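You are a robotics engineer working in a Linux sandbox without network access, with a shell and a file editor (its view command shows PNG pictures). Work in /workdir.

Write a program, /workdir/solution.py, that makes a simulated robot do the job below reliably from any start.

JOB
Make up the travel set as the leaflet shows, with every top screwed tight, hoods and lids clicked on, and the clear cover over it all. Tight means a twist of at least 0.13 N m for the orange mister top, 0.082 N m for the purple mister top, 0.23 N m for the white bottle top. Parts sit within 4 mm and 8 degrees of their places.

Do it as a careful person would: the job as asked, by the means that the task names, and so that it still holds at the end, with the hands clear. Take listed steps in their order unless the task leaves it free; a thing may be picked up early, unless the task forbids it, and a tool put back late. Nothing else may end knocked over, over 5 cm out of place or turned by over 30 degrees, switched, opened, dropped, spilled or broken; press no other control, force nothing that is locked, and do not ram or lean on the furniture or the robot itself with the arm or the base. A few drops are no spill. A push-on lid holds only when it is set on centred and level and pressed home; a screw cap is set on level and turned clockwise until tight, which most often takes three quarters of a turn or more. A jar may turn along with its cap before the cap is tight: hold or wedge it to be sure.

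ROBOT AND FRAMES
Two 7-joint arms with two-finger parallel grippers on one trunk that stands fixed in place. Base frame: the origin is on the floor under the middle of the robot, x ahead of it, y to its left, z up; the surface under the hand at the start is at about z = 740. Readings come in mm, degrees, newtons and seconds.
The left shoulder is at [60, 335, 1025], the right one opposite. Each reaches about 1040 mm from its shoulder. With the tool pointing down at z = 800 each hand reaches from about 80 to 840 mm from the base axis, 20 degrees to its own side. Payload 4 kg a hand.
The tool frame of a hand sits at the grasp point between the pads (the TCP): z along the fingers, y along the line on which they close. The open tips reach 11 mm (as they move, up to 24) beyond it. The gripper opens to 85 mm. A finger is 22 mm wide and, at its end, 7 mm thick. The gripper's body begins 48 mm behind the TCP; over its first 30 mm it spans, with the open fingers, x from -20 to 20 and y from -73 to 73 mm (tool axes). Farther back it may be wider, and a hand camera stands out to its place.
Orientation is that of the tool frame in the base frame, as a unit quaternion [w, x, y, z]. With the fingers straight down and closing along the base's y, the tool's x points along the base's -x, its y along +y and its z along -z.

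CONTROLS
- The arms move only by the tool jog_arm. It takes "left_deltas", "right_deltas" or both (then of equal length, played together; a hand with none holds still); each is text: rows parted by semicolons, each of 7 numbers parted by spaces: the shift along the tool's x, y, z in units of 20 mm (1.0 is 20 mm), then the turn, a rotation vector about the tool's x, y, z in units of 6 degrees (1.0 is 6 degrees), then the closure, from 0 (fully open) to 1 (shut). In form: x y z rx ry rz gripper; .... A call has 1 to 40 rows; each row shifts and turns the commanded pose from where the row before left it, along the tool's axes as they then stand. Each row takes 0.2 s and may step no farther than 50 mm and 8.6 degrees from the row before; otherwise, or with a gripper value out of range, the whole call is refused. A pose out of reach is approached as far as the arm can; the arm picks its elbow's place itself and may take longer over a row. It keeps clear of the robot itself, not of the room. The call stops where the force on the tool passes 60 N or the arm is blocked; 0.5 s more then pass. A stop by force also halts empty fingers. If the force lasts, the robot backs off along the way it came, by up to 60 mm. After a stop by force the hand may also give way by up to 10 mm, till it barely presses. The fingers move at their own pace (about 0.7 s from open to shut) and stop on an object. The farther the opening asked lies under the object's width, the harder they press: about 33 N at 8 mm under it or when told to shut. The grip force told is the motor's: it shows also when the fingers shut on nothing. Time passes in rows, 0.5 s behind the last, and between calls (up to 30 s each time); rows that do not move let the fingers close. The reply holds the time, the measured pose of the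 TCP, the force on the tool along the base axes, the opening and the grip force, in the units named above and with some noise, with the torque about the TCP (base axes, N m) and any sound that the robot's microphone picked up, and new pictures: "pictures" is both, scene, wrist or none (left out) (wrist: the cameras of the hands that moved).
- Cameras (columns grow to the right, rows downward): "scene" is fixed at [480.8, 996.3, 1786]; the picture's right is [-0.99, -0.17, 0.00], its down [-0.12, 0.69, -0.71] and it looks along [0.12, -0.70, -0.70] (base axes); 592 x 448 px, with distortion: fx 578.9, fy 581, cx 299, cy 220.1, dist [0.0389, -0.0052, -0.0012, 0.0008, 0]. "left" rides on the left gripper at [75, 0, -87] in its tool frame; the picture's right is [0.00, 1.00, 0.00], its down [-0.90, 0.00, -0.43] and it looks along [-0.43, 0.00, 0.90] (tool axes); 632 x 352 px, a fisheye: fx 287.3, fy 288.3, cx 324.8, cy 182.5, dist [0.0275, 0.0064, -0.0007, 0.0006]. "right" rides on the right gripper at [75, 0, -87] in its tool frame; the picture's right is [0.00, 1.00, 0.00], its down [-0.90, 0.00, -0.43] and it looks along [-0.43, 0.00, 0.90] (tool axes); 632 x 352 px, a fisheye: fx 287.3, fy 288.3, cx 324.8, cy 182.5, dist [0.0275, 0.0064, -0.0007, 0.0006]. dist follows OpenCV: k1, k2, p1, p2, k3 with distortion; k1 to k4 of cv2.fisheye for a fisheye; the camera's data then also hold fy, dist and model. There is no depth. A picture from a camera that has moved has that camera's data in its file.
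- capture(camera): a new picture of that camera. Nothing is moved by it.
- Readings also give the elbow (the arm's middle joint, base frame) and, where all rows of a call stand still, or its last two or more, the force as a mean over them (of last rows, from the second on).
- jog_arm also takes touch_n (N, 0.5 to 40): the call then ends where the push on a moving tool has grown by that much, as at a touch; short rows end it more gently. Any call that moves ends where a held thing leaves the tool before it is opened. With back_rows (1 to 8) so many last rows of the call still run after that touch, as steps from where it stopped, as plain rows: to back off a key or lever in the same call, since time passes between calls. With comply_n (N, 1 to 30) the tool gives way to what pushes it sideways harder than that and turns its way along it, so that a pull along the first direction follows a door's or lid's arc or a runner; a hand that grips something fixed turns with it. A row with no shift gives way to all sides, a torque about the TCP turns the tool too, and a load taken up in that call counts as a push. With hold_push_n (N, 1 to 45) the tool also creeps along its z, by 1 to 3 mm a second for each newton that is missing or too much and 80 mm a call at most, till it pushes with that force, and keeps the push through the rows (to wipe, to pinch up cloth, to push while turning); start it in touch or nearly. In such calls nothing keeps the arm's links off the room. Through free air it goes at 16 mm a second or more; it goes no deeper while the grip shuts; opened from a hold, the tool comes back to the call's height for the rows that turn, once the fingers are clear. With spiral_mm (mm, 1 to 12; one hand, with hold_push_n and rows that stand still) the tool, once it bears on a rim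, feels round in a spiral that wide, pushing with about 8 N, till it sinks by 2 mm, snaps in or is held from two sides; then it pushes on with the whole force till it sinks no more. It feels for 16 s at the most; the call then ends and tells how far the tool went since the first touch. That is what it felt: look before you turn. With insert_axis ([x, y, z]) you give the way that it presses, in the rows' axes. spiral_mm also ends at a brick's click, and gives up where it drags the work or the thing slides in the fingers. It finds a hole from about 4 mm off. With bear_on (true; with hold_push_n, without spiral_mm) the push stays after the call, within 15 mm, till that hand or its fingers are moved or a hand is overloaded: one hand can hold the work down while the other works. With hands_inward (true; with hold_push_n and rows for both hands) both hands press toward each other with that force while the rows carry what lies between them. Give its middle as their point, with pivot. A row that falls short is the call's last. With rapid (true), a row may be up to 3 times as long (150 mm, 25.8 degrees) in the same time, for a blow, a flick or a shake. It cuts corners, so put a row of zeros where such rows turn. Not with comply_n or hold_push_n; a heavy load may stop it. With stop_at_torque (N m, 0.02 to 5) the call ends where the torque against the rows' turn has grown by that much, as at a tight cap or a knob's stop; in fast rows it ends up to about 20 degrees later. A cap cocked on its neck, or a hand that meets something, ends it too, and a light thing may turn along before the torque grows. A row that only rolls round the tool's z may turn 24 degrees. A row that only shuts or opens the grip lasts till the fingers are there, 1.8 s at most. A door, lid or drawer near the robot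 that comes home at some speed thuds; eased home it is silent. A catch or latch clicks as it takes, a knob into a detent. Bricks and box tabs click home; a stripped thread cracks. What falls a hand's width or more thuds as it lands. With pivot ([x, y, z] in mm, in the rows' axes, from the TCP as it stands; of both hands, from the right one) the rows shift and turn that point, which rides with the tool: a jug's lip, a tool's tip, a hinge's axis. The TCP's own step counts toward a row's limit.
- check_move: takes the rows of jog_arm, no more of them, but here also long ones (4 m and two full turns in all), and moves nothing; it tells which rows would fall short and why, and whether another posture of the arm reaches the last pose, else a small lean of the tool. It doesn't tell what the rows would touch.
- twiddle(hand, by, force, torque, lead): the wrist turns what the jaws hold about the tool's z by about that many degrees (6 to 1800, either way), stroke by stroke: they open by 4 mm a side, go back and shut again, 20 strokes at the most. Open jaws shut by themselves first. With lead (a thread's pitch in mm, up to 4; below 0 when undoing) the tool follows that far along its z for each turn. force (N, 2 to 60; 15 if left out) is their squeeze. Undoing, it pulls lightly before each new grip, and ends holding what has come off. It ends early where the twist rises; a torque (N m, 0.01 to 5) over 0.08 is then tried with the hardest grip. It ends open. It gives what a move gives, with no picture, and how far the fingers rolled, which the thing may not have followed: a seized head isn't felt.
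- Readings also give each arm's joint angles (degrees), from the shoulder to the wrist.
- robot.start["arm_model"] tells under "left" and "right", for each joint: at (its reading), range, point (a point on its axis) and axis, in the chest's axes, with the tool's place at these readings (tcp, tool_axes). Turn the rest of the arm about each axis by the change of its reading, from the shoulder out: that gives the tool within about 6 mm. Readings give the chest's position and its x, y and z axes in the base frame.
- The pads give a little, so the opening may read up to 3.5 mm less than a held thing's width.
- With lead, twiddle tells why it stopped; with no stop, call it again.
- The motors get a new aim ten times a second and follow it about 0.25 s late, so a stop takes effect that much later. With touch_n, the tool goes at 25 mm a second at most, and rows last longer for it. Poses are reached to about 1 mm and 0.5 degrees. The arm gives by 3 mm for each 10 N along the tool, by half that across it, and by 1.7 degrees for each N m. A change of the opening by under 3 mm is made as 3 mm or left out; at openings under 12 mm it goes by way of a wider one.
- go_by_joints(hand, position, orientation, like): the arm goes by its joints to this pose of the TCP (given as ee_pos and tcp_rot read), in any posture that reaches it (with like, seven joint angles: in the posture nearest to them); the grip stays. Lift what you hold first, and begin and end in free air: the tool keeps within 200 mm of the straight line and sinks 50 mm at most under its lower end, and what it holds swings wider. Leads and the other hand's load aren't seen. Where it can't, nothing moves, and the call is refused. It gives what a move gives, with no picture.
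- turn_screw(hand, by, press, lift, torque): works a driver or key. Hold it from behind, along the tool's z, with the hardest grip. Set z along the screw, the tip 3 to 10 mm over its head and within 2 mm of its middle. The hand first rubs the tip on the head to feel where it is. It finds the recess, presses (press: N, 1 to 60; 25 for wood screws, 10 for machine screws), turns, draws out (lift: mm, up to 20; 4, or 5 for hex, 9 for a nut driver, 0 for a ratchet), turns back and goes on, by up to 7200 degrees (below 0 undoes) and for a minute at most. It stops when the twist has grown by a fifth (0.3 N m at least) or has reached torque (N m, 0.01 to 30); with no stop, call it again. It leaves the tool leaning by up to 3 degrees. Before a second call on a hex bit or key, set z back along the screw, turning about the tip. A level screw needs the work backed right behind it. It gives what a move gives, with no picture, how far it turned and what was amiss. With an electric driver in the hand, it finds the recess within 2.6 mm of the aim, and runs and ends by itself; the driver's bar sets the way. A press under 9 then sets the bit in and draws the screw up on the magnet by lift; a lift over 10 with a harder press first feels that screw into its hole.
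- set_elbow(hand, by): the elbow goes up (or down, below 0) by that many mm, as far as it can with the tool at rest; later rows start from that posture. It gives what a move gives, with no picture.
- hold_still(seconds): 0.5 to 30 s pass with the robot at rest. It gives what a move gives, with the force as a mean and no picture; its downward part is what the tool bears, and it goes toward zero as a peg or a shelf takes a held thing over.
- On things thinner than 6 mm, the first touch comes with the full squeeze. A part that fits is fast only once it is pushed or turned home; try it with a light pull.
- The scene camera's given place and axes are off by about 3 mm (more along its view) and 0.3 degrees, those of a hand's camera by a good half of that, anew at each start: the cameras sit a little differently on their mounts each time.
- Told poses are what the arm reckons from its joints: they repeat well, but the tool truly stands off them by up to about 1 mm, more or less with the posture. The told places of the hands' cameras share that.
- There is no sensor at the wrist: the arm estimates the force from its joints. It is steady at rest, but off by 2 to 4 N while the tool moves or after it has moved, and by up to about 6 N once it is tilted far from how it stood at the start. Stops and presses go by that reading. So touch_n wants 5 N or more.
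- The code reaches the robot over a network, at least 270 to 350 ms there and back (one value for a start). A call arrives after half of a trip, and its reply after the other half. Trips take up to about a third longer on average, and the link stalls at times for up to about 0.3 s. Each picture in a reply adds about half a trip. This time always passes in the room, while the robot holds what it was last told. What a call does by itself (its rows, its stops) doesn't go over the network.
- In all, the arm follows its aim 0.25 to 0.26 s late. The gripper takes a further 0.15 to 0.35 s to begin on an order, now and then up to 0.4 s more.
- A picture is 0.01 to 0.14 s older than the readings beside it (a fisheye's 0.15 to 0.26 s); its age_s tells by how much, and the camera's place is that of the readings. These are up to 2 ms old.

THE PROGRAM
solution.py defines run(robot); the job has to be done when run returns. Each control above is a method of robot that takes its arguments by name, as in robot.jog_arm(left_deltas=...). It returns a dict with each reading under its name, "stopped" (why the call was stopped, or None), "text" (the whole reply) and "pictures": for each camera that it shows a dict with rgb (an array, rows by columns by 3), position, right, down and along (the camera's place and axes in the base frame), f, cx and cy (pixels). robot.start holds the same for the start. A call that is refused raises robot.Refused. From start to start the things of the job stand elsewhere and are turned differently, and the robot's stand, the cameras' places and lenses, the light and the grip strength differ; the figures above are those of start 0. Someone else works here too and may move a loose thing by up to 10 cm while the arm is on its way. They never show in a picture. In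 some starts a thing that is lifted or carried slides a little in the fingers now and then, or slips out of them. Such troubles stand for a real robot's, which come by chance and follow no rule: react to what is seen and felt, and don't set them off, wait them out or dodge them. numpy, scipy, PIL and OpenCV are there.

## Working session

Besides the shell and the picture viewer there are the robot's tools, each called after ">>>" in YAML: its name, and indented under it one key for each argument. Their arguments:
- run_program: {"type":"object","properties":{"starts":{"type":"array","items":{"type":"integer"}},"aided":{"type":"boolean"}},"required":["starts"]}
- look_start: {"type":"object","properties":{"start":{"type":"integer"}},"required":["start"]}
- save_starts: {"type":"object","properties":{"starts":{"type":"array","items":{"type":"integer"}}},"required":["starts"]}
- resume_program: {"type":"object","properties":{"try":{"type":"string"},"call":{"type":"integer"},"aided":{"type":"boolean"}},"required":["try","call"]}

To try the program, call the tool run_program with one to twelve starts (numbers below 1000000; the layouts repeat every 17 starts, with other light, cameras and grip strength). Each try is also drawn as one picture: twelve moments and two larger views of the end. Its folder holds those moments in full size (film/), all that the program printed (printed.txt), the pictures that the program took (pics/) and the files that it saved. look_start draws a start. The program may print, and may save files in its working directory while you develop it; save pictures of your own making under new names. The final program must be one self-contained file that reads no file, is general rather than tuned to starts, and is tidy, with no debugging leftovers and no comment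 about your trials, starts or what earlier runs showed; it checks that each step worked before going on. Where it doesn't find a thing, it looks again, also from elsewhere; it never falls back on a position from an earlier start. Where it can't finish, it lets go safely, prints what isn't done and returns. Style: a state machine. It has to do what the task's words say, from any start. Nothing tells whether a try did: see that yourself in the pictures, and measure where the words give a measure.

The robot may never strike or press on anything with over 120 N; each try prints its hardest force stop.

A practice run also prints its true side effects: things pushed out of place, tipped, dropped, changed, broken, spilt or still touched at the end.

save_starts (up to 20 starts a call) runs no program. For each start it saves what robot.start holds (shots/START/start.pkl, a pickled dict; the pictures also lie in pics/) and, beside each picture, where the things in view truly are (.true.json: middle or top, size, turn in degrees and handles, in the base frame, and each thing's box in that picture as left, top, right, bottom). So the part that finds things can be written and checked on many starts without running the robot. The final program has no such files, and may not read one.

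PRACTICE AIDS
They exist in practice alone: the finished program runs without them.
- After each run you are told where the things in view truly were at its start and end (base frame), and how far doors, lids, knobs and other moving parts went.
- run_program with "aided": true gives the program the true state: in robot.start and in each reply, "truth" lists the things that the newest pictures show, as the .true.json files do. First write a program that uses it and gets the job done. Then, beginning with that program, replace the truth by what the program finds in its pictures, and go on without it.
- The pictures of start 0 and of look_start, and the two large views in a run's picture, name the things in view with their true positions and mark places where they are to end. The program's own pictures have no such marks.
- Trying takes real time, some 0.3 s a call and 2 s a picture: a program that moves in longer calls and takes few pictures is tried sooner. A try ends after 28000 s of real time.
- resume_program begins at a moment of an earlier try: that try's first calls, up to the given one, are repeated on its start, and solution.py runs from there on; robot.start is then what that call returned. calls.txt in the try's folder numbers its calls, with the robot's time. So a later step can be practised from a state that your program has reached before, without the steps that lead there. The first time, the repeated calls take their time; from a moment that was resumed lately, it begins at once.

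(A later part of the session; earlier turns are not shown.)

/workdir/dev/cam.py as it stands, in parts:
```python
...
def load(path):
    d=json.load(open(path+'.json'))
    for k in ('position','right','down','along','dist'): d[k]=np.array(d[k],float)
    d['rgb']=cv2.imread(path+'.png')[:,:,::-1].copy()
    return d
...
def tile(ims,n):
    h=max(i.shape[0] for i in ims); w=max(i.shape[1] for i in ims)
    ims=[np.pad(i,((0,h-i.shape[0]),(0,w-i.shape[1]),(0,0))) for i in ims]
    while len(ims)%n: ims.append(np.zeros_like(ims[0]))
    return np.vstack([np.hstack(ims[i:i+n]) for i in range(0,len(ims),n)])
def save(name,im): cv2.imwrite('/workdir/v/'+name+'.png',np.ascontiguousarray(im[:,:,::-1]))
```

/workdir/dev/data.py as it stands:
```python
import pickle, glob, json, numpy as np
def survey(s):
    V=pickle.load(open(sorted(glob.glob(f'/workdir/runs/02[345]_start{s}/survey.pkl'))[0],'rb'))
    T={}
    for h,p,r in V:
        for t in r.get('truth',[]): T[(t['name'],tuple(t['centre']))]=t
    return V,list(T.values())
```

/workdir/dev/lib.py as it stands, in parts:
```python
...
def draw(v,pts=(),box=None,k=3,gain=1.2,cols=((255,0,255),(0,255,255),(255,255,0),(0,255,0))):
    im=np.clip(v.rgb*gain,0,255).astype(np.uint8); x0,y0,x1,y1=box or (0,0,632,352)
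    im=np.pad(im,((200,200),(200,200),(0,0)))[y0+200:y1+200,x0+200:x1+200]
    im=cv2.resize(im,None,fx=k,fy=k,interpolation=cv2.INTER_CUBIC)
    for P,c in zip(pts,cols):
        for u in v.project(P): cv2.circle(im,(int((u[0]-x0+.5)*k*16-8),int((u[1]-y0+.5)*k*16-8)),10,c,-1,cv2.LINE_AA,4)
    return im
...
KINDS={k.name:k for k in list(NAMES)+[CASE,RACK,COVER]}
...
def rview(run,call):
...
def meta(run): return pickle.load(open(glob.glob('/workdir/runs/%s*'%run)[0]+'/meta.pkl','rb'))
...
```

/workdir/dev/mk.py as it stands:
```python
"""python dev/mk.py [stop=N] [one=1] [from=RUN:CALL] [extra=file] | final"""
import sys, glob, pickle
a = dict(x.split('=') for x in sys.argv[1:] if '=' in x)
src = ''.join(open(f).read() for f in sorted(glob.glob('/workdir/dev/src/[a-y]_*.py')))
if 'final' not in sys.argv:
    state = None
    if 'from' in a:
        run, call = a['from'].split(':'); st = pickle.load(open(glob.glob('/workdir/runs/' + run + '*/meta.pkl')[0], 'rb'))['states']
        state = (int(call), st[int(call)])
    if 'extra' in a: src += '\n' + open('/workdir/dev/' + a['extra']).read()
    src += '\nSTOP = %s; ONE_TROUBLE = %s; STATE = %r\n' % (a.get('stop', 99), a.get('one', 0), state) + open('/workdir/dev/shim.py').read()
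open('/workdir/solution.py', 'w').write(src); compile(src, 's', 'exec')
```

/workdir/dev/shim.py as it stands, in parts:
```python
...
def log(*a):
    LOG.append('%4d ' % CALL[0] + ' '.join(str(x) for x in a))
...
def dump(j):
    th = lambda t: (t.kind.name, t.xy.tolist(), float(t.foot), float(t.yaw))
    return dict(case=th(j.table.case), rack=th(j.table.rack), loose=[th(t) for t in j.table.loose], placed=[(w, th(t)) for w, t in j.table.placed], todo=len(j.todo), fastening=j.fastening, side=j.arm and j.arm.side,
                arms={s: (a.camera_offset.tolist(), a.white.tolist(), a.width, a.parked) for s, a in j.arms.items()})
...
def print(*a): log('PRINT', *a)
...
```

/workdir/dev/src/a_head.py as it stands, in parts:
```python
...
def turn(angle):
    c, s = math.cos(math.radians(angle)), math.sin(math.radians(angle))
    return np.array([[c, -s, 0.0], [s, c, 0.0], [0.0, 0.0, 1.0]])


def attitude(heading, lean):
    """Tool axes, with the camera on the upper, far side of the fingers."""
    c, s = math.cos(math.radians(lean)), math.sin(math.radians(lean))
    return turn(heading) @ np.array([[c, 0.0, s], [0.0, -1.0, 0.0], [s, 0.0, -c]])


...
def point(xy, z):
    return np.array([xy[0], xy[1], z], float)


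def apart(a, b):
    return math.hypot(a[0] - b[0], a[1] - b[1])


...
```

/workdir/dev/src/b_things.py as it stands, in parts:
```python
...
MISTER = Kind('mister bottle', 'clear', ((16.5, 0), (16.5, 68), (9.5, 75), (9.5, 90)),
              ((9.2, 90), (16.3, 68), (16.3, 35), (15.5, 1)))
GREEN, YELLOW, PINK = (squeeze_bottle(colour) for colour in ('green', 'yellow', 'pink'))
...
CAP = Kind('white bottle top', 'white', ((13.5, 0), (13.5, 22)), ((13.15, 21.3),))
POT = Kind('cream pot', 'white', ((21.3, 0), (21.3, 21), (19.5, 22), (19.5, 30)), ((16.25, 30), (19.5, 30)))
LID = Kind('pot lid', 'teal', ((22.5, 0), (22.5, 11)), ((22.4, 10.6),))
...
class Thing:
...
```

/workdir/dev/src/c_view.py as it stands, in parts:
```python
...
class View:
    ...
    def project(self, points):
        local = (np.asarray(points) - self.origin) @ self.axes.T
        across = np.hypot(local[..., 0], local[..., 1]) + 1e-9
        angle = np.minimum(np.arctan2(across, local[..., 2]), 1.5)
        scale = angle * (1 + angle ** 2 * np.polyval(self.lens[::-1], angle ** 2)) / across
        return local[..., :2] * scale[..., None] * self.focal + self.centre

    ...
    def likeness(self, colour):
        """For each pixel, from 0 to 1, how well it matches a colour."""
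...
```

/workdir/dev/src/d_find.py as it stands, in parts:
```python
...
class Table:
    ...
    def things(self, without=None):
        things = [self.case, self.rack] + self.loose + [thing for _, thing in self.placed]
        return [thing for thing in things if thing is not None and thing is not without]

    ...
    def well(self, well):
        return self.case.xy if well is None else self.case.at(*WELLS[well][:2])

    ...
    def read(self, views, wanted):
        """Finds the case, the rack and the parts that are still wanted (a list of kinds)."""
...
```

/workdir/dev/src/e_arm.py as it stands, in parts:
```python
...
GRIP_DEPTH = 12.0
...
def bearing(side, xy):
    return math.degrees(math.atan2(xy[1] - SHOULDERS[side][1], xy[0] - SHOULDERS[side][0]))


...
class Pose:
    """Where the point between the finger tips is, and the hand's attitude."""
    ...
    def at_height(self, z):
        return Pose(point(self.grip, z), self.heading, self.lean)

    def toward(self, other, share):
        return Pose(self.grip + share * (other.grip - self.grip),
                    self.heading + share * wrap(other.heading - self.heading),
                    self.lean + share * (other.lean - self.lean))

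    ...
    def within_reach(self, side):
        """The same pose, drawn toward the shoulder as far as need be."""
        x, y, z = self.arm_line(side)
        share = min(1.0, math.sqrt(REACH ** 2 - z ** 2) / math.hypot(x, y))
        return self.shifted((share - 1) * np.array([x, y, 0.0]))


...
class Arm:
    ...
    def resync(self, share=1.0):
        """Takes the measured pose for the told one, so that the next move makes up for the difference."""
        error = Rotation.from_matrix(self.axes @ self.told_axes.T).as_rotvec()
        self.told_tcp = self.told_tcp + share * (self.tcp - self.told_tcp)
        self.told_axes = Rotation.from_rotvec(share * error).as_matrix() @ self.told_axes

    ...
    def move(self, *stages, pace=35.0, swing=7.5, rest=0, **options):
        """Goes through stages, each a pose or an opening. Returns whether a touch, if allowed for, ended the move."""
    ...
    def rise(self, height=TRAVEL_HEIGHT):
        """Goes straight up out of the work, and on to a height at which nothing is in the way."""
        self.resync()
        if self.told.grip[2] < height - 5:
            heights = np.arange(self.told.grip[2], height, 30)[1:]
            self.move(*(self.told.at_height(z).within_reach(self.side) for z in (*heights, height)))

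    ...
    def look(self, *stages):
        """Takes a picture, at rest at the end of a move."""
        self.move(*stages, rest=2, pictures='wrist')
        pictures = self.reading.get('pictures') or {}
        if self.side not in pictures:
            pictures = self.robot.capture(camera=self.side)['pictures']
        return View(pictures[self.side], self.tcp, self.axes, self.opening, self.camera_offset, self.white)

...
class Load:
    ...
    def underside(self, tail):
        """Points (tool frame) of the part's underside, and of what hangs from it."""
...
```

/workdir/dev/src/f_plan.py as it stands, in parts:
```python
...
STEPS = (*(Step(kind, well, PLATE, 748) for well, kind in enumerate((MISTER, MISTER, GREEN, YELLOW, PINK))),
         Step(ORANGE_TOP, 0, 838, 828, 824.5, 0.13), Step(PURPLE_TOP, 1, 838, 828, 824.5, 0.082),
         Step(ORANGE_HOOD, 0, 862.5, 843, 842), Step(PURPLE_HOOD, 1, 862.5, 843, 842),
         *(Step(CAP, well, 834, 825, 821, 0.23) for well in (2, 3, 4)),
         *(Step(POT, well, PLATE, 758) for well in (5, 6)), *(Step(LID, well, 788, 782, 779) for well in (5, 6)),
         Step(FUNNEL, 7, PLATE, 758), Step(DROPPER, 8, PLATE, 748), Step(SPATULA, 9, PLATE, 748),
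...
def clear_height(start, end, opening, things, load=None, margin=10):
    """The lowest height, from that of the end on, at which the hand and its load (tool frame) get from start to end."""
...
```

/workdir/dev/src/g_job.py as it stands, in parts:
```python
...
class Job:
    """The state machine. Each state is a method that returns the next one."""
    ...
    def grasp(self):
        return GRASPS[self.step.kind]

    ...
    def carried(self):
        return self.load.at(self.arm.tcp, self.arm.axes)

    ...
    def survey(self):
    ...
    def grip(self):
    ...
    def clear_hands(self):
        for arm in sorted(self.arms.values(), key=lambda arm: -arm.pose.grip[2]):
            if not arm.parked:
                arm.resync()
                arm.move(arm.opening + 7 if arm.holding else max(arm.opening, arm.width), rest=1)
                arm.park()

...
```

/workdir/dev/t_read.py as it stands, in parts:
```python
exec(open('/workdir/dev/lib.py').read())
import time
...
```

View /workdir/v/a.png

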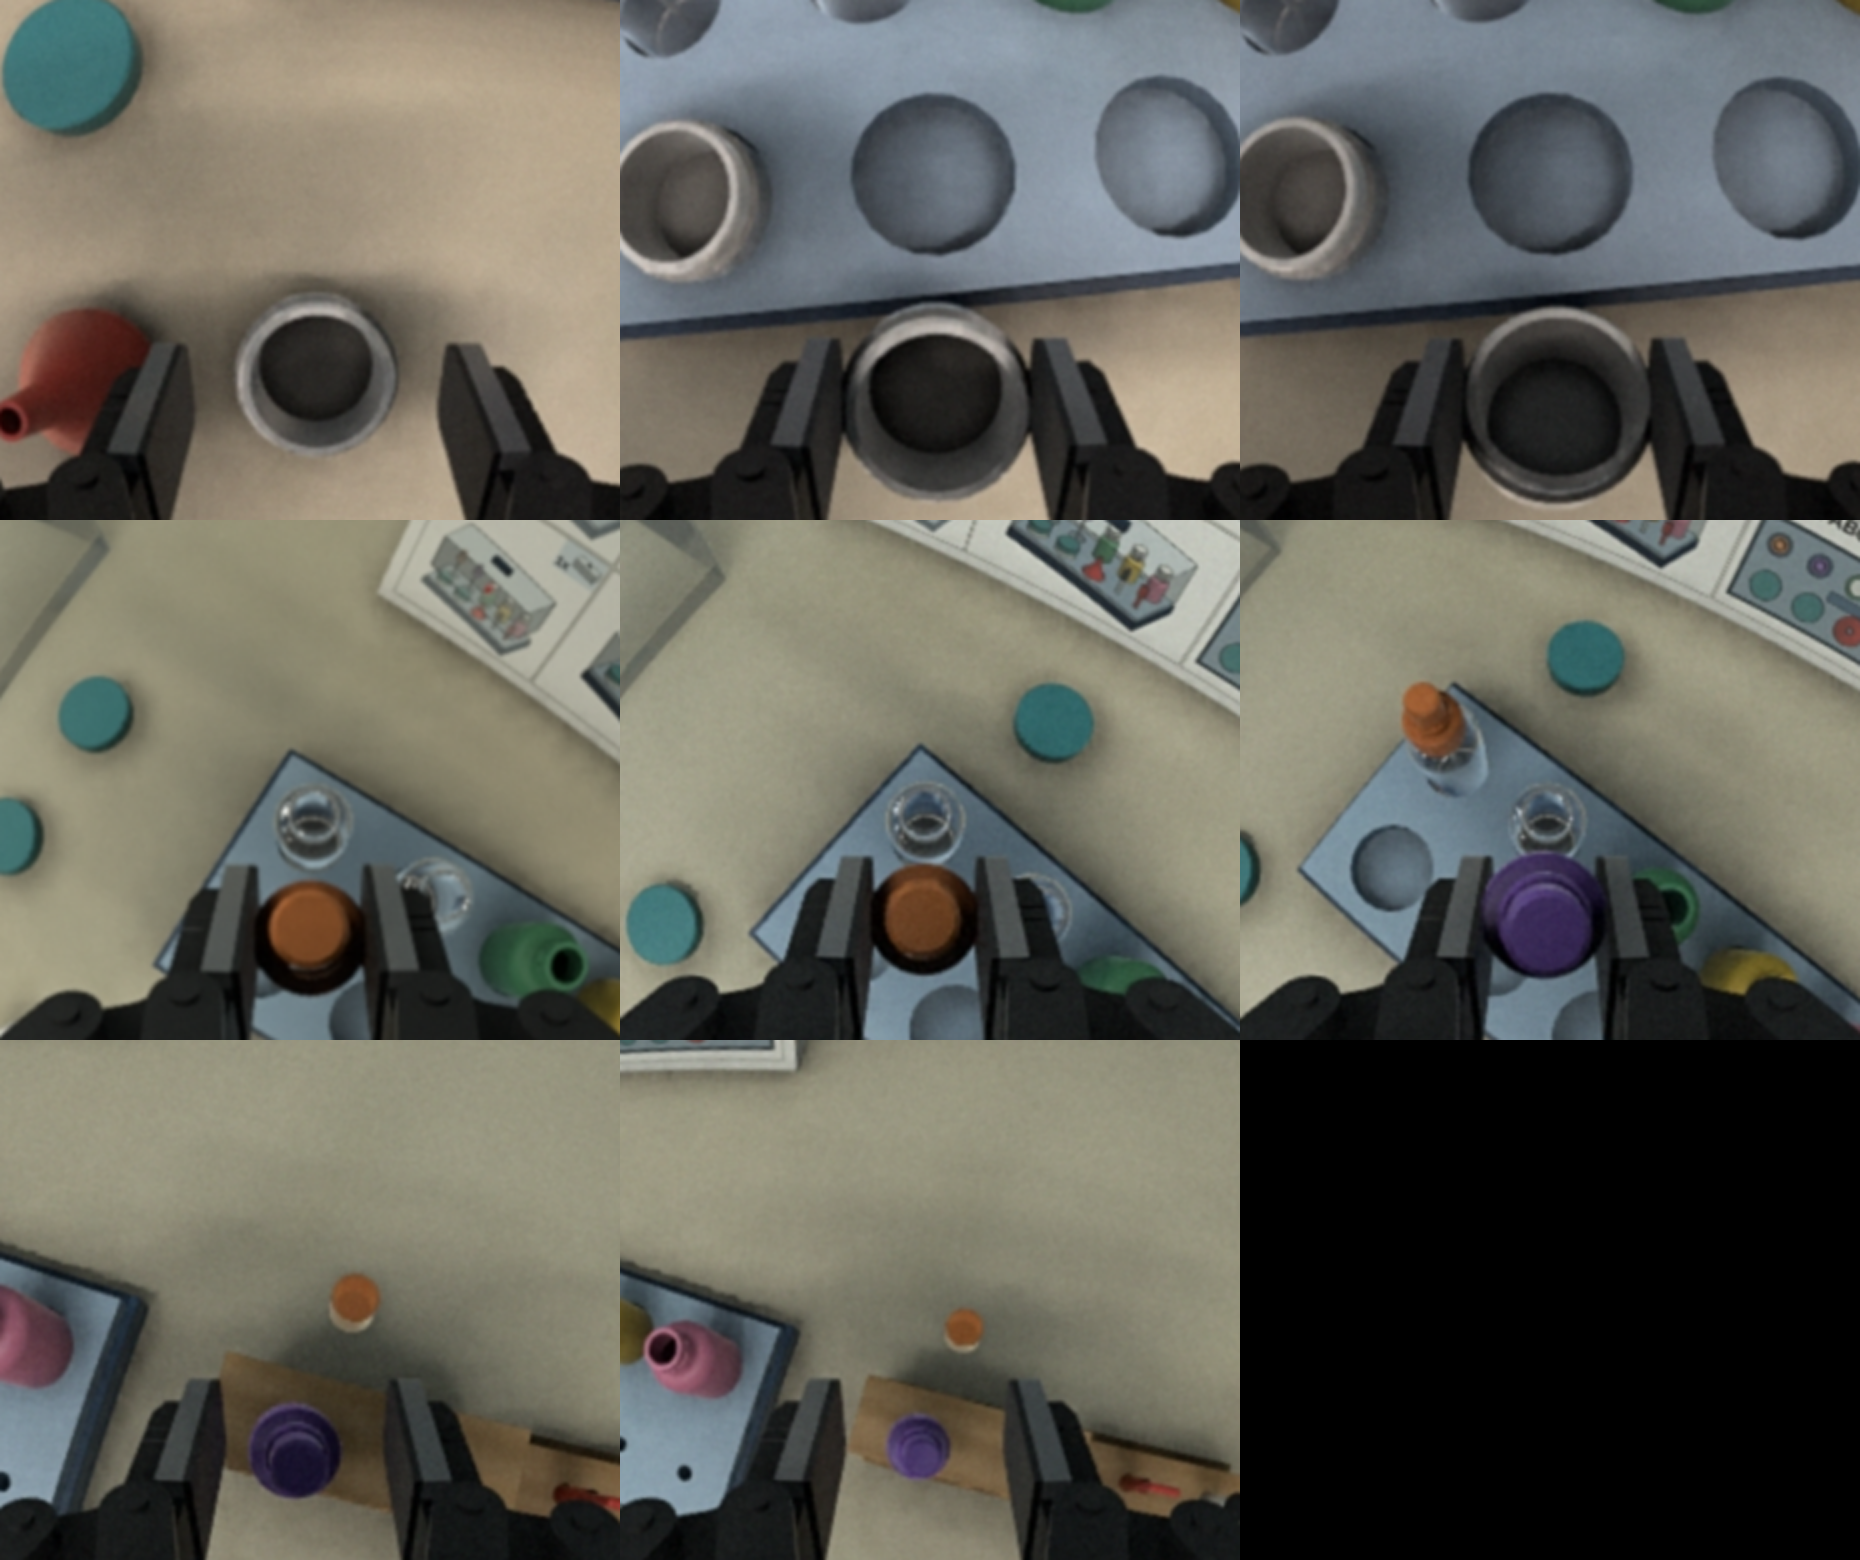

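```bash
cd /workdir; cp -r dev/src dev/src_v1; python - <<'E'
import json,glob
f=sorted(glob.glob('/workdir/shots/0/pics/*.true.json'))[0]; print(open(f).read()[:900])
E
cat > dev/x3.py <<'E'
import random
DATA = []
def viewpoints(side, centre, things):
    heading, poses = bearing(side, centre), []
    for back, aside, lean in ((100, 0, 50), (30, 90, 30), (-25, 0, 20), (30, -90, 30)):
        camera = centre + turn(heading) @ (-back, aside, 175)
        poses.append(Pose(camera - attitude(heading, lean) @ (75, 0, -87 - GRIP_DEPTH), heading, lean).within_reach(side))
    height = max(clear_height(a, b, 85, things, margin=25) for a, b in zip(poses, poses[1:]))
    return [pose.at_height(max(height, 850)).within_reach(side) for pose in poses]
def myrun(self):
    rnd = random.Random(int(abs(self.robot.start['left_ee_pos'][0]) * 10))
    self.survey(); self.failures = 1
    order = [STEPS[i] for i in (0, 5, 7, 9, 2, 12, 14, 16, 17, 18, 6, 8, 10, 3, 15, 13, 11, 4, 1)]
    tall = [Thing(GREEN, self.table.well(w), 760) for w in range(5)]
    for step in order:
        self.todo = [step]
        try:
            state = self.choose
            while state.__name__ not in ('aim', 'set_down'): state = state()
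            arm = self.arm; arm.resync(); start = arm.told
            end = self.load.pose(self.table.well(step.well), step.rim + self.grasp.tail + 6, self.leave.heading)
            h = clear_height(start, end, arm.opening, self.table.things(), self.load.underside(self.grasp.tail)) + rnd.choice((0, 20, 50))
            share = rnd.uniform(0.1, 0.8)
            mid = start.toward(end, share).at_height(h).within_reach(arm.side)
            mid = Pose(mid.grip, mid.heading, mid.lean + rnd.choice((0, 0, -20, 20)))
            arm.move(start.at_height(start.grip[2] + 30), pace=10)
            arm.move(start.at_height(h).within_reach(arm.side), mid.within_reach(arm.side), pace=22, swing=5)
            at = self.carried.centre()
            try: arm.move(self.grasp.wide + 10, rest=6)
            except Trouble: pass
            self.load = None
            log('DROP', step, at, arm.sounds[-2:])
            centre = point(at, 765)
            arm.rise(900); v = arm.look(85, Pose(point(at, 930), bearing(arm.side, at), 37).within_reach(arm.side))
            key = {MISTER: 'mister bottle', POT: 'cream pot', LID: 'lid', CAP: 'white bottle top'}.get(step.kind, step.kind.name.split()[0])
            key2 = step.kind.name.split()[-1]
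            c = [t for t in self.robot.truth if key in t['name'] and key2 in t['name'] and apart(t['centre'], at) < 150]
            if c: centre = np.array(min(c, key=lambda t: apart(t['centre'], at))['centre'], float)
            calls = []
            for pose in viewpoints(arm.side, centre, self.table.things()):
                v = arm.look(pose); calls.append((v.call, self.robot.truth))
            META.setdefault('drops', []).append((step.kind.name, at, centre, calls, dump(self)))
            self.table.placed.append((9, Thing(POT, centre[:2], max(740, centre[2] - 10))))
        except (Trouble, self.robot.Refused) as e:
            log('!! skip', step, e); self.load = None
            try: self.clear_hands()
            except Exception as e: log('!! clear', e)
    self.table.placed = []; self.todo = list(STEPS)
    for _ in range(2):
        c0 = CALL[0]; self.table.read = lambda views, wanted: META.setdefault('surveys', []).append([v.call for v in views]); self.survey()
    META['truth'] = self.robot.truth
Job.run = myrun
E
python dev/mk.py extra=x3.py
```

```text
{"time_s": 0.0, "things": [{"name": "travel case", "centre": [733.0, 34.0, 755.0], "size": [312.0, 136.0, 30.0], "yaw": -96.0, "tilt": 0, "foot_top_z": [740.0, 770.0], "box": [180, 226, 348, 302]}, {"name": "mister bottle", "centre": [632.0, -172.0, 785.0], "size": [33.0, 33.0, 90.0], "yaw": -102.0, "tilt": 0, "foot_top_z": [740.0, 830.0], "box": [128, 209, 166, 251]}, {"name": "mister bottle", "centre": [641.0, -237.0, 785.0], "size": [33.0, 33.0, 90.0], "yaw": -86.0, "tilt": 0, "foot_top_z": [740.0, 830.0], "box": [104, 211, 141, 251]}, {"name": "green squeeze bottle", "centre": [606.0, 38.0, 783.0], "size": [36.0, 36.0, 86.0], "yaw": -95.0, "tilt": 0, "foot_top_z": [740.0, 826.0], "box": [238, 199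, 268, 242]}, {"name": "yellow squeeze bottle", "centre": [536.0, -132.0, 783.0], "size": [36.0, 36.0, 86.0], "yaw": -110.0, "tilt": 0, "foot_top_z": [740.0, 826.0], "box": [133, 161, 171, 20
```

>>> run_program:
  starts: [5,6,7,8]
  aided: true

```text
start 5: the program ran to its end; ended at 836 s after 314 calls; force stops 0; side effects: kit bottle0 cap on the floor; picture: runs/037_start5/film.png
truly, at the start (base frame, mm): travel case middle [729.0, 42.0, 755.0], turned -96.0 degrees; mister bottle middle [610.0, -110.0, 785.0], turned -82.0 degrees; mister bottle middle [651.0, -228.0, 785.0], turned -65.0 degrees; green squeeze bottle middle [595.0, 80.0, 783.0], turned -96.0 degrees; yellow squeeze bottle middle [537.0, -98.0, 783.0], turned -124.0 degrees; pink squeeze bottle middle [569.0, -9.0, 783.0], turned -59.0 degrees; cream pot middle [536.0, 197.0, 755.0], turned -78.0 degrees; cream pot middle [603.0, 144.0, 755.0], turned -105.0 degrees; travel funnel middle [567.0, 276.0, 767.0], turned -86.0 degrees; dropper middle [751.0, -391.0, 788.0], turned -79.0 degrees; cream spatula middle [742.0, -342.0, 785.0], turned -79.0 degrees; case cover middle [667.0, 423.0, 806.0], turned 2.0 degrees; orange mister top middle [729.0, -278.0, 803.0], turned -79.0 degrees; orange mister hood middle [566.0, -297.0, 752.0], turned -107.0 degrees; purple mister top middle [718.0, -224.0, 803.0], turned -79.0 degrees; purple mister hood middle [635.0, -391.0, 752.0], turned -106.0 degrees
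truly, at the end (base frame, mm): travel case middle [729.0, 42.0, 755.0], turned -96.0 degrees; mister bottle middle [680.0, 6.0, 815.0], turned -77.0 degrees; mister bottle middle [592.0, -189.0, 756.0], turned -18.0 degrees; green squeeze bottle middle [609.0, 11.0, 758.0], turned -2.0 degrees; yellow squeeze bottle middle [673.0, -50.0, 813.0], turned -115.0 degrees; pink squeeze bottle middle [517.0, -157.0, 758.0], turned 172.0 degrees; cream pot middle [546.0, 54.0, 755.0], turned -140.0 degrees; cream pot middle [646.0, 191.0, 762.0], turned 89.0 degrees; travel funnel middle [567.0, 276.0, 767.0], turned -86.0 degrees; dropper middle [861.0, -275.0, 746.0], turned -114.0 degrees; cream spatula middle [728.0, -168.0, 744.0], turned 126.0 degrees; case cover middle [667.0, 423.0, 806.0], turned 2.0 degrees; orange mister top middle [736.0, 29.0, 774.0], turned 129.0 degrees; orange mister hood middle [719.0, -146.0, 751.0], turned -74.0 degrees; purple mister top middle [725.0, -95.0, 774.0], turned 128.0 degrees; purple mister hood middle [653.0, -317.0, 752.0], turned -121.0 degrees
left | 20 | cpu 67 |  125 !! TROUBLE choose no hand has room or reach for the funnel |  125 !! skip funnel at well 8 no hand has room or reach for the funnel |  192 !! TROUBLE approach the white bottle top is not where it was seen |  192 !! skip white bottle top at well 4 the white bottle top is not where it was seen |  247 !! TROUBLE approach the white bottle top is not where it was seen |  247 !! skip white bottle top at well 5 the white bottle top is not where it was seen

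start 6: the program ran to its end; ended at 820 s after 325 calls; force stops 0; side effects: kit mister1 hood on the floor; picture: runs/037_start6/film.png
truly, at the start (base frame, mm): travel case middle [703.0, 32.0, 755.0], turned -85.0 degrees; mister bottle middle [657.0, -184.0, 785.0], turned -106.0 degrees; mister bottle middle [641.0, -245.0, 785.0], turned -122.0 degrees; green squeeze bottle middle [567.0, 25.0, 783.0], turned -100.0 degrees; yellow squeeze bottle middle [573.0, -126.0, 783.0], turned -60.0 degrees; pink squeeze bottle middle [521.0, -55.0, 783.0], turned -86.0 degrees; cream pot middle [549.0, 203.0, 755.0], turned -125.0 degrees; cream pot middle [581.0, 116.0, 755.0], turned -85.0 degrees; travel funnel middle [577.0, 276.0, 767.0], turned -83.0 degrees; dropper middle [724.0, -354.0, 788.0], turned -92.0 degrees; cream spatula middle [726.0, -304.0, 785.0], turned -92.0 degrees; case cover middle [673.0, 421.0, 806.0], turned -11.0 degrees; orange mister top middle [728.0, -239.0, 803.0], turned -92.0 degrees; orange mister hood middle [658.0, -298.0, 752.0], turned -79.0 degrees; purple mister top middle [730.0, -184.0, 803.0], turned -92.0 degrees; purple mister hood middle [542.0, -343.0, 752.0], turned -107.0 degrees
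truly, at the end (base frame, mm): 
left | 20 | cpu 37 |  107 !! skip cream pot at well 6 the left arm stopped: out of reach |  140 !! TROUBLE choose no hand has room or reach for the dropper |  140 !! skip dropper at well 9 no hand has room or reach for the dropper |  184 !! skip purple hood at well 2 the right arm stopped: out of reach |  244 !! TROUBLE grip the hand touched something on its way down |  244 !! skip cream pot at well 7 the hand touched something on its way down

start 7: the program ran to its end; ended at 826 s after 311 calls; force stops 0; side effects: none; picture: runs/037_start7/film.png
truly, at the start (base frame, mm): travel case middle [737.0, 54.0, 755.0], turned -99.0 degrees; mister bottle middle [609.0, -157.0, 785.0], turned -94.0 degrees; mister bottle middle [626.0, -222.0, 785.0], turned -108.0 degrees; green squeeze bottle middle [598.0, 34.0, 783.0], turned -109.0 degrees; yellow squeeze bottle middle [550.0, -133.0, 783.0], turned -98.0 degrees; pink squeeze bottle middle [598.0, -47.0, 783.0], turned -108.0 degrees; cream pot middle [531.0, 190.0, 755.0], turned -97.0 degrees; cream pot middle [590.0, 100.0, 755.0], turned -82.0 degrees; travel funnel middle [543.0, 252.0, 767.0], turned -90.0 degrees; dropper middle [757.0, -338.0, 788.0], turned -74.0 degrees; cream spatula middle [744.0, -290.0, 785.0], turned -74.0 degrees; case cover middle [790.0, 397.0, 806.0], turned -1.0 degrees; orange mister top middle [726.0, -227.0, 803.0], turned -74.0 degrees; orange mister hood middle [634.0, -284.0, 752.0], turned -100.0 degrees; purple mister top middle [712.0, -174.0, 803.0], turned -74.0 degrees; purple mister hood middle [748.0, -397.0, 752.0], turned -92.0 degrees
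truly, at the end (base frame, mm): travel case middle [737.0, 54.0, 755.0], turned -99.0 degrees; mister bottle middle [673.0, -80.0, 815.0], turned -97.0 degrees; mister bottle middle [744.0, -124.0, 757.0], turned 80.0 degrees; green squeeze bottle middle [736.0, 6.0, 787.0], turned -130.0 degrees; yellow squeeze bottle middle [457.0, -84.0, 43.0], turned -47.0 degrees; pink squeeze bottle middle [163.0, 37.0, 89.0], turned -125.0 degrees; cream pot middle [497.0, 202.0, 755.0], turned -92.0 degrees; cream pot middle [629.0, 198.0, 755.0], turned 161.0 degrees; travel funnel middle [498.0, 141.0, 754.0], turned -164.0 degrees; dropper middle [757.0, -337.0, 788.0], turned -74.0 degrees; cream spatula middle [744.0, -289.0, 785.0], turned -74.0 degrees; case cover middle [790.0, 397.0, 806.0], turned -1.0 degrees; orange mister top middle [824.0, 16.0, 752.0], turned -164.0 degrees; orange mister hood middle [736.0, 42.0, 782.0], turned -107.0 degrees; purple mister top middle [749.0, 51.0, 798.0], turned -139.0 degrees; purple mister hood middle [781.0, -222.0, 751.0], turned 39.0 degrees
left | 20 | cpu 35 |  105 !! skip cream pot at well 6 the left arm stopped: out of reach |  140 !! skip funnel at well 8 the left arm stopped: out of reach |  143 !! TROUBLE choose no hand has room or reach for the dropper |  143 !! skip dropper at well 9 no hand has room or reach for the dropper |  143 !! TROUBLE choose no hand has room or reach for the spatula |  143 !! skip spatula at well 10 no hand has room or reach for the spatula

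start 8: the program ran to its end; ended at 856 s after 343 calls; force stops 0; side effects: none; picture: runs/037_start8/film.png
truly, at the start (base frame, mm): travel case middle [673.0, 38.0, 755.0], turned -91.0 degrees; mister bottle middle [674.0, -182.0, 785.0], turned -86.0 degrees; mister bottle middle [640.0, -252.0, 785.0], turned -88.0 degrees; green squeeze bottle middle [562.0, 24.0, 783.0], turned -96.0 degrees; yellow squeeze bottle middle [528.0, -110.0, 783.0], turned -79.0 degrees; pink squeeze bottle middle [558.0, -42.0, 783.0], turned -100.0 degrees; cream pot middle [561.0, 195.0, 755.0], turned -93.0 degrees; cream pot middle [531.0, 113.0, 755.0], turned -107.0 degrees; travel funnel middle [542.0, 279.0, 767.0], turned -81.0 degrees; dropper middle [760.0, -351.0, 788.0], turned -115.0 degrees; cream spatula middle [781.0, -305.0, 785.0], turned -115.0 degrees; case cover middle [743.0, 418.0, 806.0], turned -2.0 degrees; orange mister top middle [808.0, -246.0, 803.0], turned -115.0 degrees; orange mister hood middle [676.0, -304.0, 752.0], turned -70.0 degrees; purple mister top middle [831.0, -196.0, 803.0], turned -115.0 degrees; purple mister hood middle [654.0, -385.0, 752.0], turned -98.0 degrees
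truly, at the end (base frame, mm): travel case middle [673.0, 38.0, 755.0], turned -91.0 degrees; mister bottle middle [673.0, -23.0, 815.0], turned -71.0 degrees; mister bottle middle [691.0, -219.0, 756.0], turned 152.0 degrees; green squeeze bottle middle [664.0, 48.0, 813.0], turned -102.0 degrees; yellow squeeze bottle middle [284.0, -69.0, 18.0], turned 136.0 degrees; pink squeeze bottle middle [721.0, -254.0, 758.0], turned -62.0 degrees; cream pot middle [533.0, 182.0, 755.0], turned -76.0 degrees; cream pot middle [618.0, 74.0, 785.0], turned -127.0 degrees; travel funnel middle [591.0, 197.0, 754.0], turned 145.0 degrees; dropper middle [601.0, -209.0, 746.0], turned -71.0 degrees; cream spatula middle [740.0, -313.0, 745.0], turned 159.0 degrees; case cover middle [743.0, 418.0, 806.0], turned -2.0 degrees; orange mister top middle [871.0, 69.0, 752.0], turned 117.0 degrees; orange mister hood middle [672.0, -52.0, 781.0], turned 69.0 degrees; purple mister top middle [778.0, -152.0, 752.0], turned -171.0 degrees; purple mister hood middle [668.0, -279.0, 751.0], turned 145.0 degrees
left | 20 | cpu 35 |  107 !! skip cream pot at well 6 the left arm stopped: out of reach |  216 !! skip white bottle top at well 4 the right arm stopped: out of reach |  279 !! skip white bottle top at well 5 the right arm stopped: out of reach
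```

```bash
cd /workdir; for s in 5 6 7 8; do ls -la --time-style=full-iso runs/037_start$s/log.txt | cut -c30-; done; cat > /tmp/a.py <<'E'
exec(open('/workdir/dev/lib.py').read())
ims=[]
for s in (5,6,7,8):
    run='037_start%d'%s
    for i,(name,at,centre,calls,st) in enumerate(meta(run)['drops']):
        v=rview(run,calls[2][0]); u=v.project(centre).round().astype(int); u=np.clip(u,-50,600)
        im=draw(v,(),(u[0]-110,u[1]-90,u[0]+110,u[1]+90),1); im=np.pad(im,((0,180-im.shape[0]),(0,220-im.shape[1]),(0,0)))
        cv2.putText(im,'%d.%d %s %d'%(s,i,name[:13],at[2]-740),(2,12),0,0.42,(255,255,0),1); ims.append(im)
save('a',tile(ims,8)); print(len(ims))
E
python /tmp/a.py
```

```text
7 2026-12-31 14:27:51.748683929 +0000 runs/037_start5/log.txt
2 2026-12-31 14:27:35.109501171 +0000 runs/037_start6/log.txt
8 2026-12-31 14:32:22.142041553 +0000 runs/037_start7/log.txt
5 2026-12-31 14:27:50.983229875 +0000 runs/037_start8/log.txt
60
```

View /workdir/v/a.png

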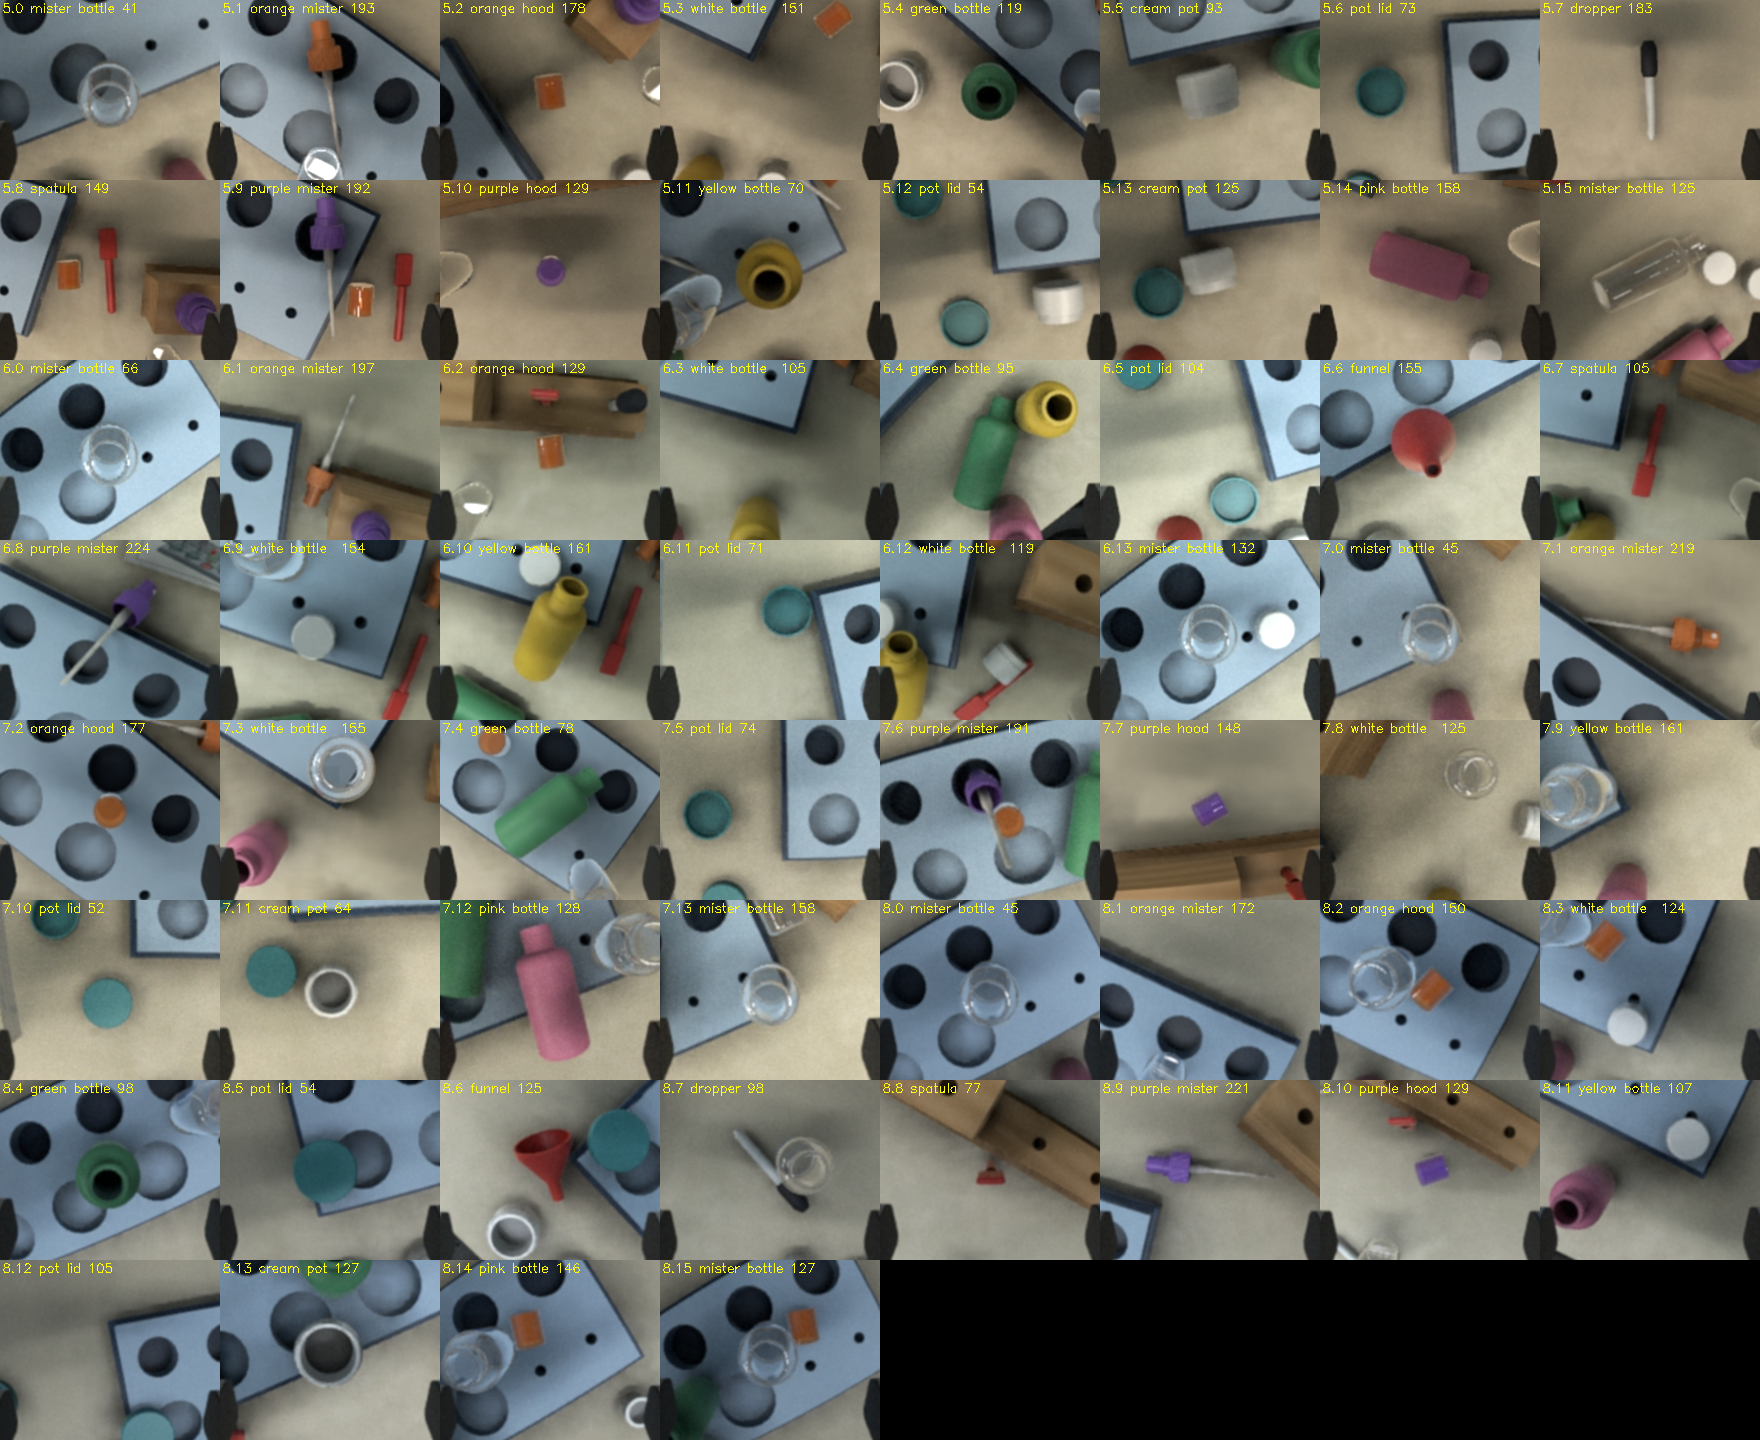

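```bash
cd /workdir; python - <<'E'
import pickle,numpy as np
s=pickle.load(open('shots/0/start.pkl','rb'))
m=s['arm_model']; print(type(m), m.keys() if isinstance(m,dict) else '')
for h in ('left','right'):
    print(h, m[h] if len(str(m[h]))<1500 else str(m[h])[:1500])
E
cat > /tmp/a.py <<'E'
exec(open('/workdir/dev/lib.py').read())
ims=[]
for s,i,js in ((5,2,(0,1,3)),(5,5,(0,1,3)),(5,6,(0,1,2)),(6,12,(0,1,3)),(7,1,(0,)),(5,7,(1,)),(8,6,(0,2)),(5,15,(2,)),(5,10,(0,)),(8,10,(1,3)),(7,2,(1,)),(5,8,(2,)),(5,14,(1,)),(7,11,(0,))):
    run='037_start%d'%s; name,at,centre,calls,st=meta(run)['drops'][i]
    if s==5 and i==6: centre=np.array([*centre[:2],745])
    for j in js:
        v=rview(run,calls[j][0]); m=v.likeness(KINDS[name].colour)*v.free; u=v.project(centre).round().astype(int)
        if 'lid' in name or 'white' in name:
            yy,xx=np.indices(m.shape); m=cv2.GaussianBlur(m,(0,0),8)*(np.hypot(xx-u[0],yy-u[1])<70); u=np.array(np.unravel_index(m.argmax(),m.shape)[::-1])
        r=75 if name in('dropper','spatula') or 'mister' in name or 'k bott' in name else 50
        im=draw(v,(),(u[0]-r,u[1]-r,u[0]+r,u[1]+r),150//r,1.3); cv2.putText(im,'%d.%d.%d'%(s,i,j),(2,12),0,0.42,(255,255,0),1); ims.append(im)
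save('a',tile(ims,6))
E
python /tmp/a.py
```

```text
<class 'dict'> dict_keys(['left', 'right'])
left {'at': [-3.9, 18.13, -40.15, 84.15, 11.66, 82.03, 143.53], 'range': [[-175.0, 175.0], [-126.0, 126.0], [-175.0, 175.0], [2.0, 145.0], [-175.0, 175.0], [-117.0, 117.0], [-175.0, 175.0]], 'point': [[60.0, 330.0, -128.4], [59.6, 335.4, 0.0], [124.5, 346.2, 199.9], [186.3, 345.5, 401.2], [348.7, 217.7, 373.3], [432.9, 155.2, 358.5], [432.6, 155.1, 191.1]], 'axis': [[0.0, 0.0, -1.0], [-0.068, 0.9977, 0.0], [0.3105, 0.0212, 0.9504], [0.5593, 0.8043, -0.2006], [0.7963, -0.5886, -0.1397], [0.5944, 0.8042, -0.0004], [-0.0012, 0.0003, -1.0]], 'slides': [False, False, False, False, False, False, False], 'tcp': [432.4, 155.2, 49.0], 'tool_axes': [[-1.0, -0.0001, 0.0012], [-0.0001, 1.0, 0.0003], [-0.0012, 0.0003, -1.0]]}
right {'at': [-25.62, 32.81, -65.46, 83.35, 29.73, 82.65, 139.94], 'range': [[-175.0, 175.0], [-126.0, 126.0], [-175.0, 175.0], [2.0, 145.0], [-175.0, 175.0], [-117.0, 117.0], [-175.0, 175.0]], 'point': [[60.0, -330.0, -128.4], [57.7, -334.8, 0.0], [157.7, -389.9, 176.8], [257.2, -434.7, 356.8], [412.4, -297.3, 333.7], [492.8, -229.6, 320.3], [492.8, -229.1, 152.8]], 'axis': [[0.0, 0.0, 1.0], [0.4324, 0.9017, 0.0], [-0.4885, 0.2343, -0.8405], [-0.5098, 0.7051, 0.4929], [-0.76, -0.6376, 0.1261], [-0.6427, 0.7662, 0.001], [-0.0008, -0.002, 1.0]], 'slides': [False, False, False, False, False, False, False], 'tcp': [492.9, -228.9, 10.8], 'tool_axes': [[-1.0, 0.0012, -0.0008], [0.0012, 1.0, 0.002], [0.0008, 0.002, -1.0]]}
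```

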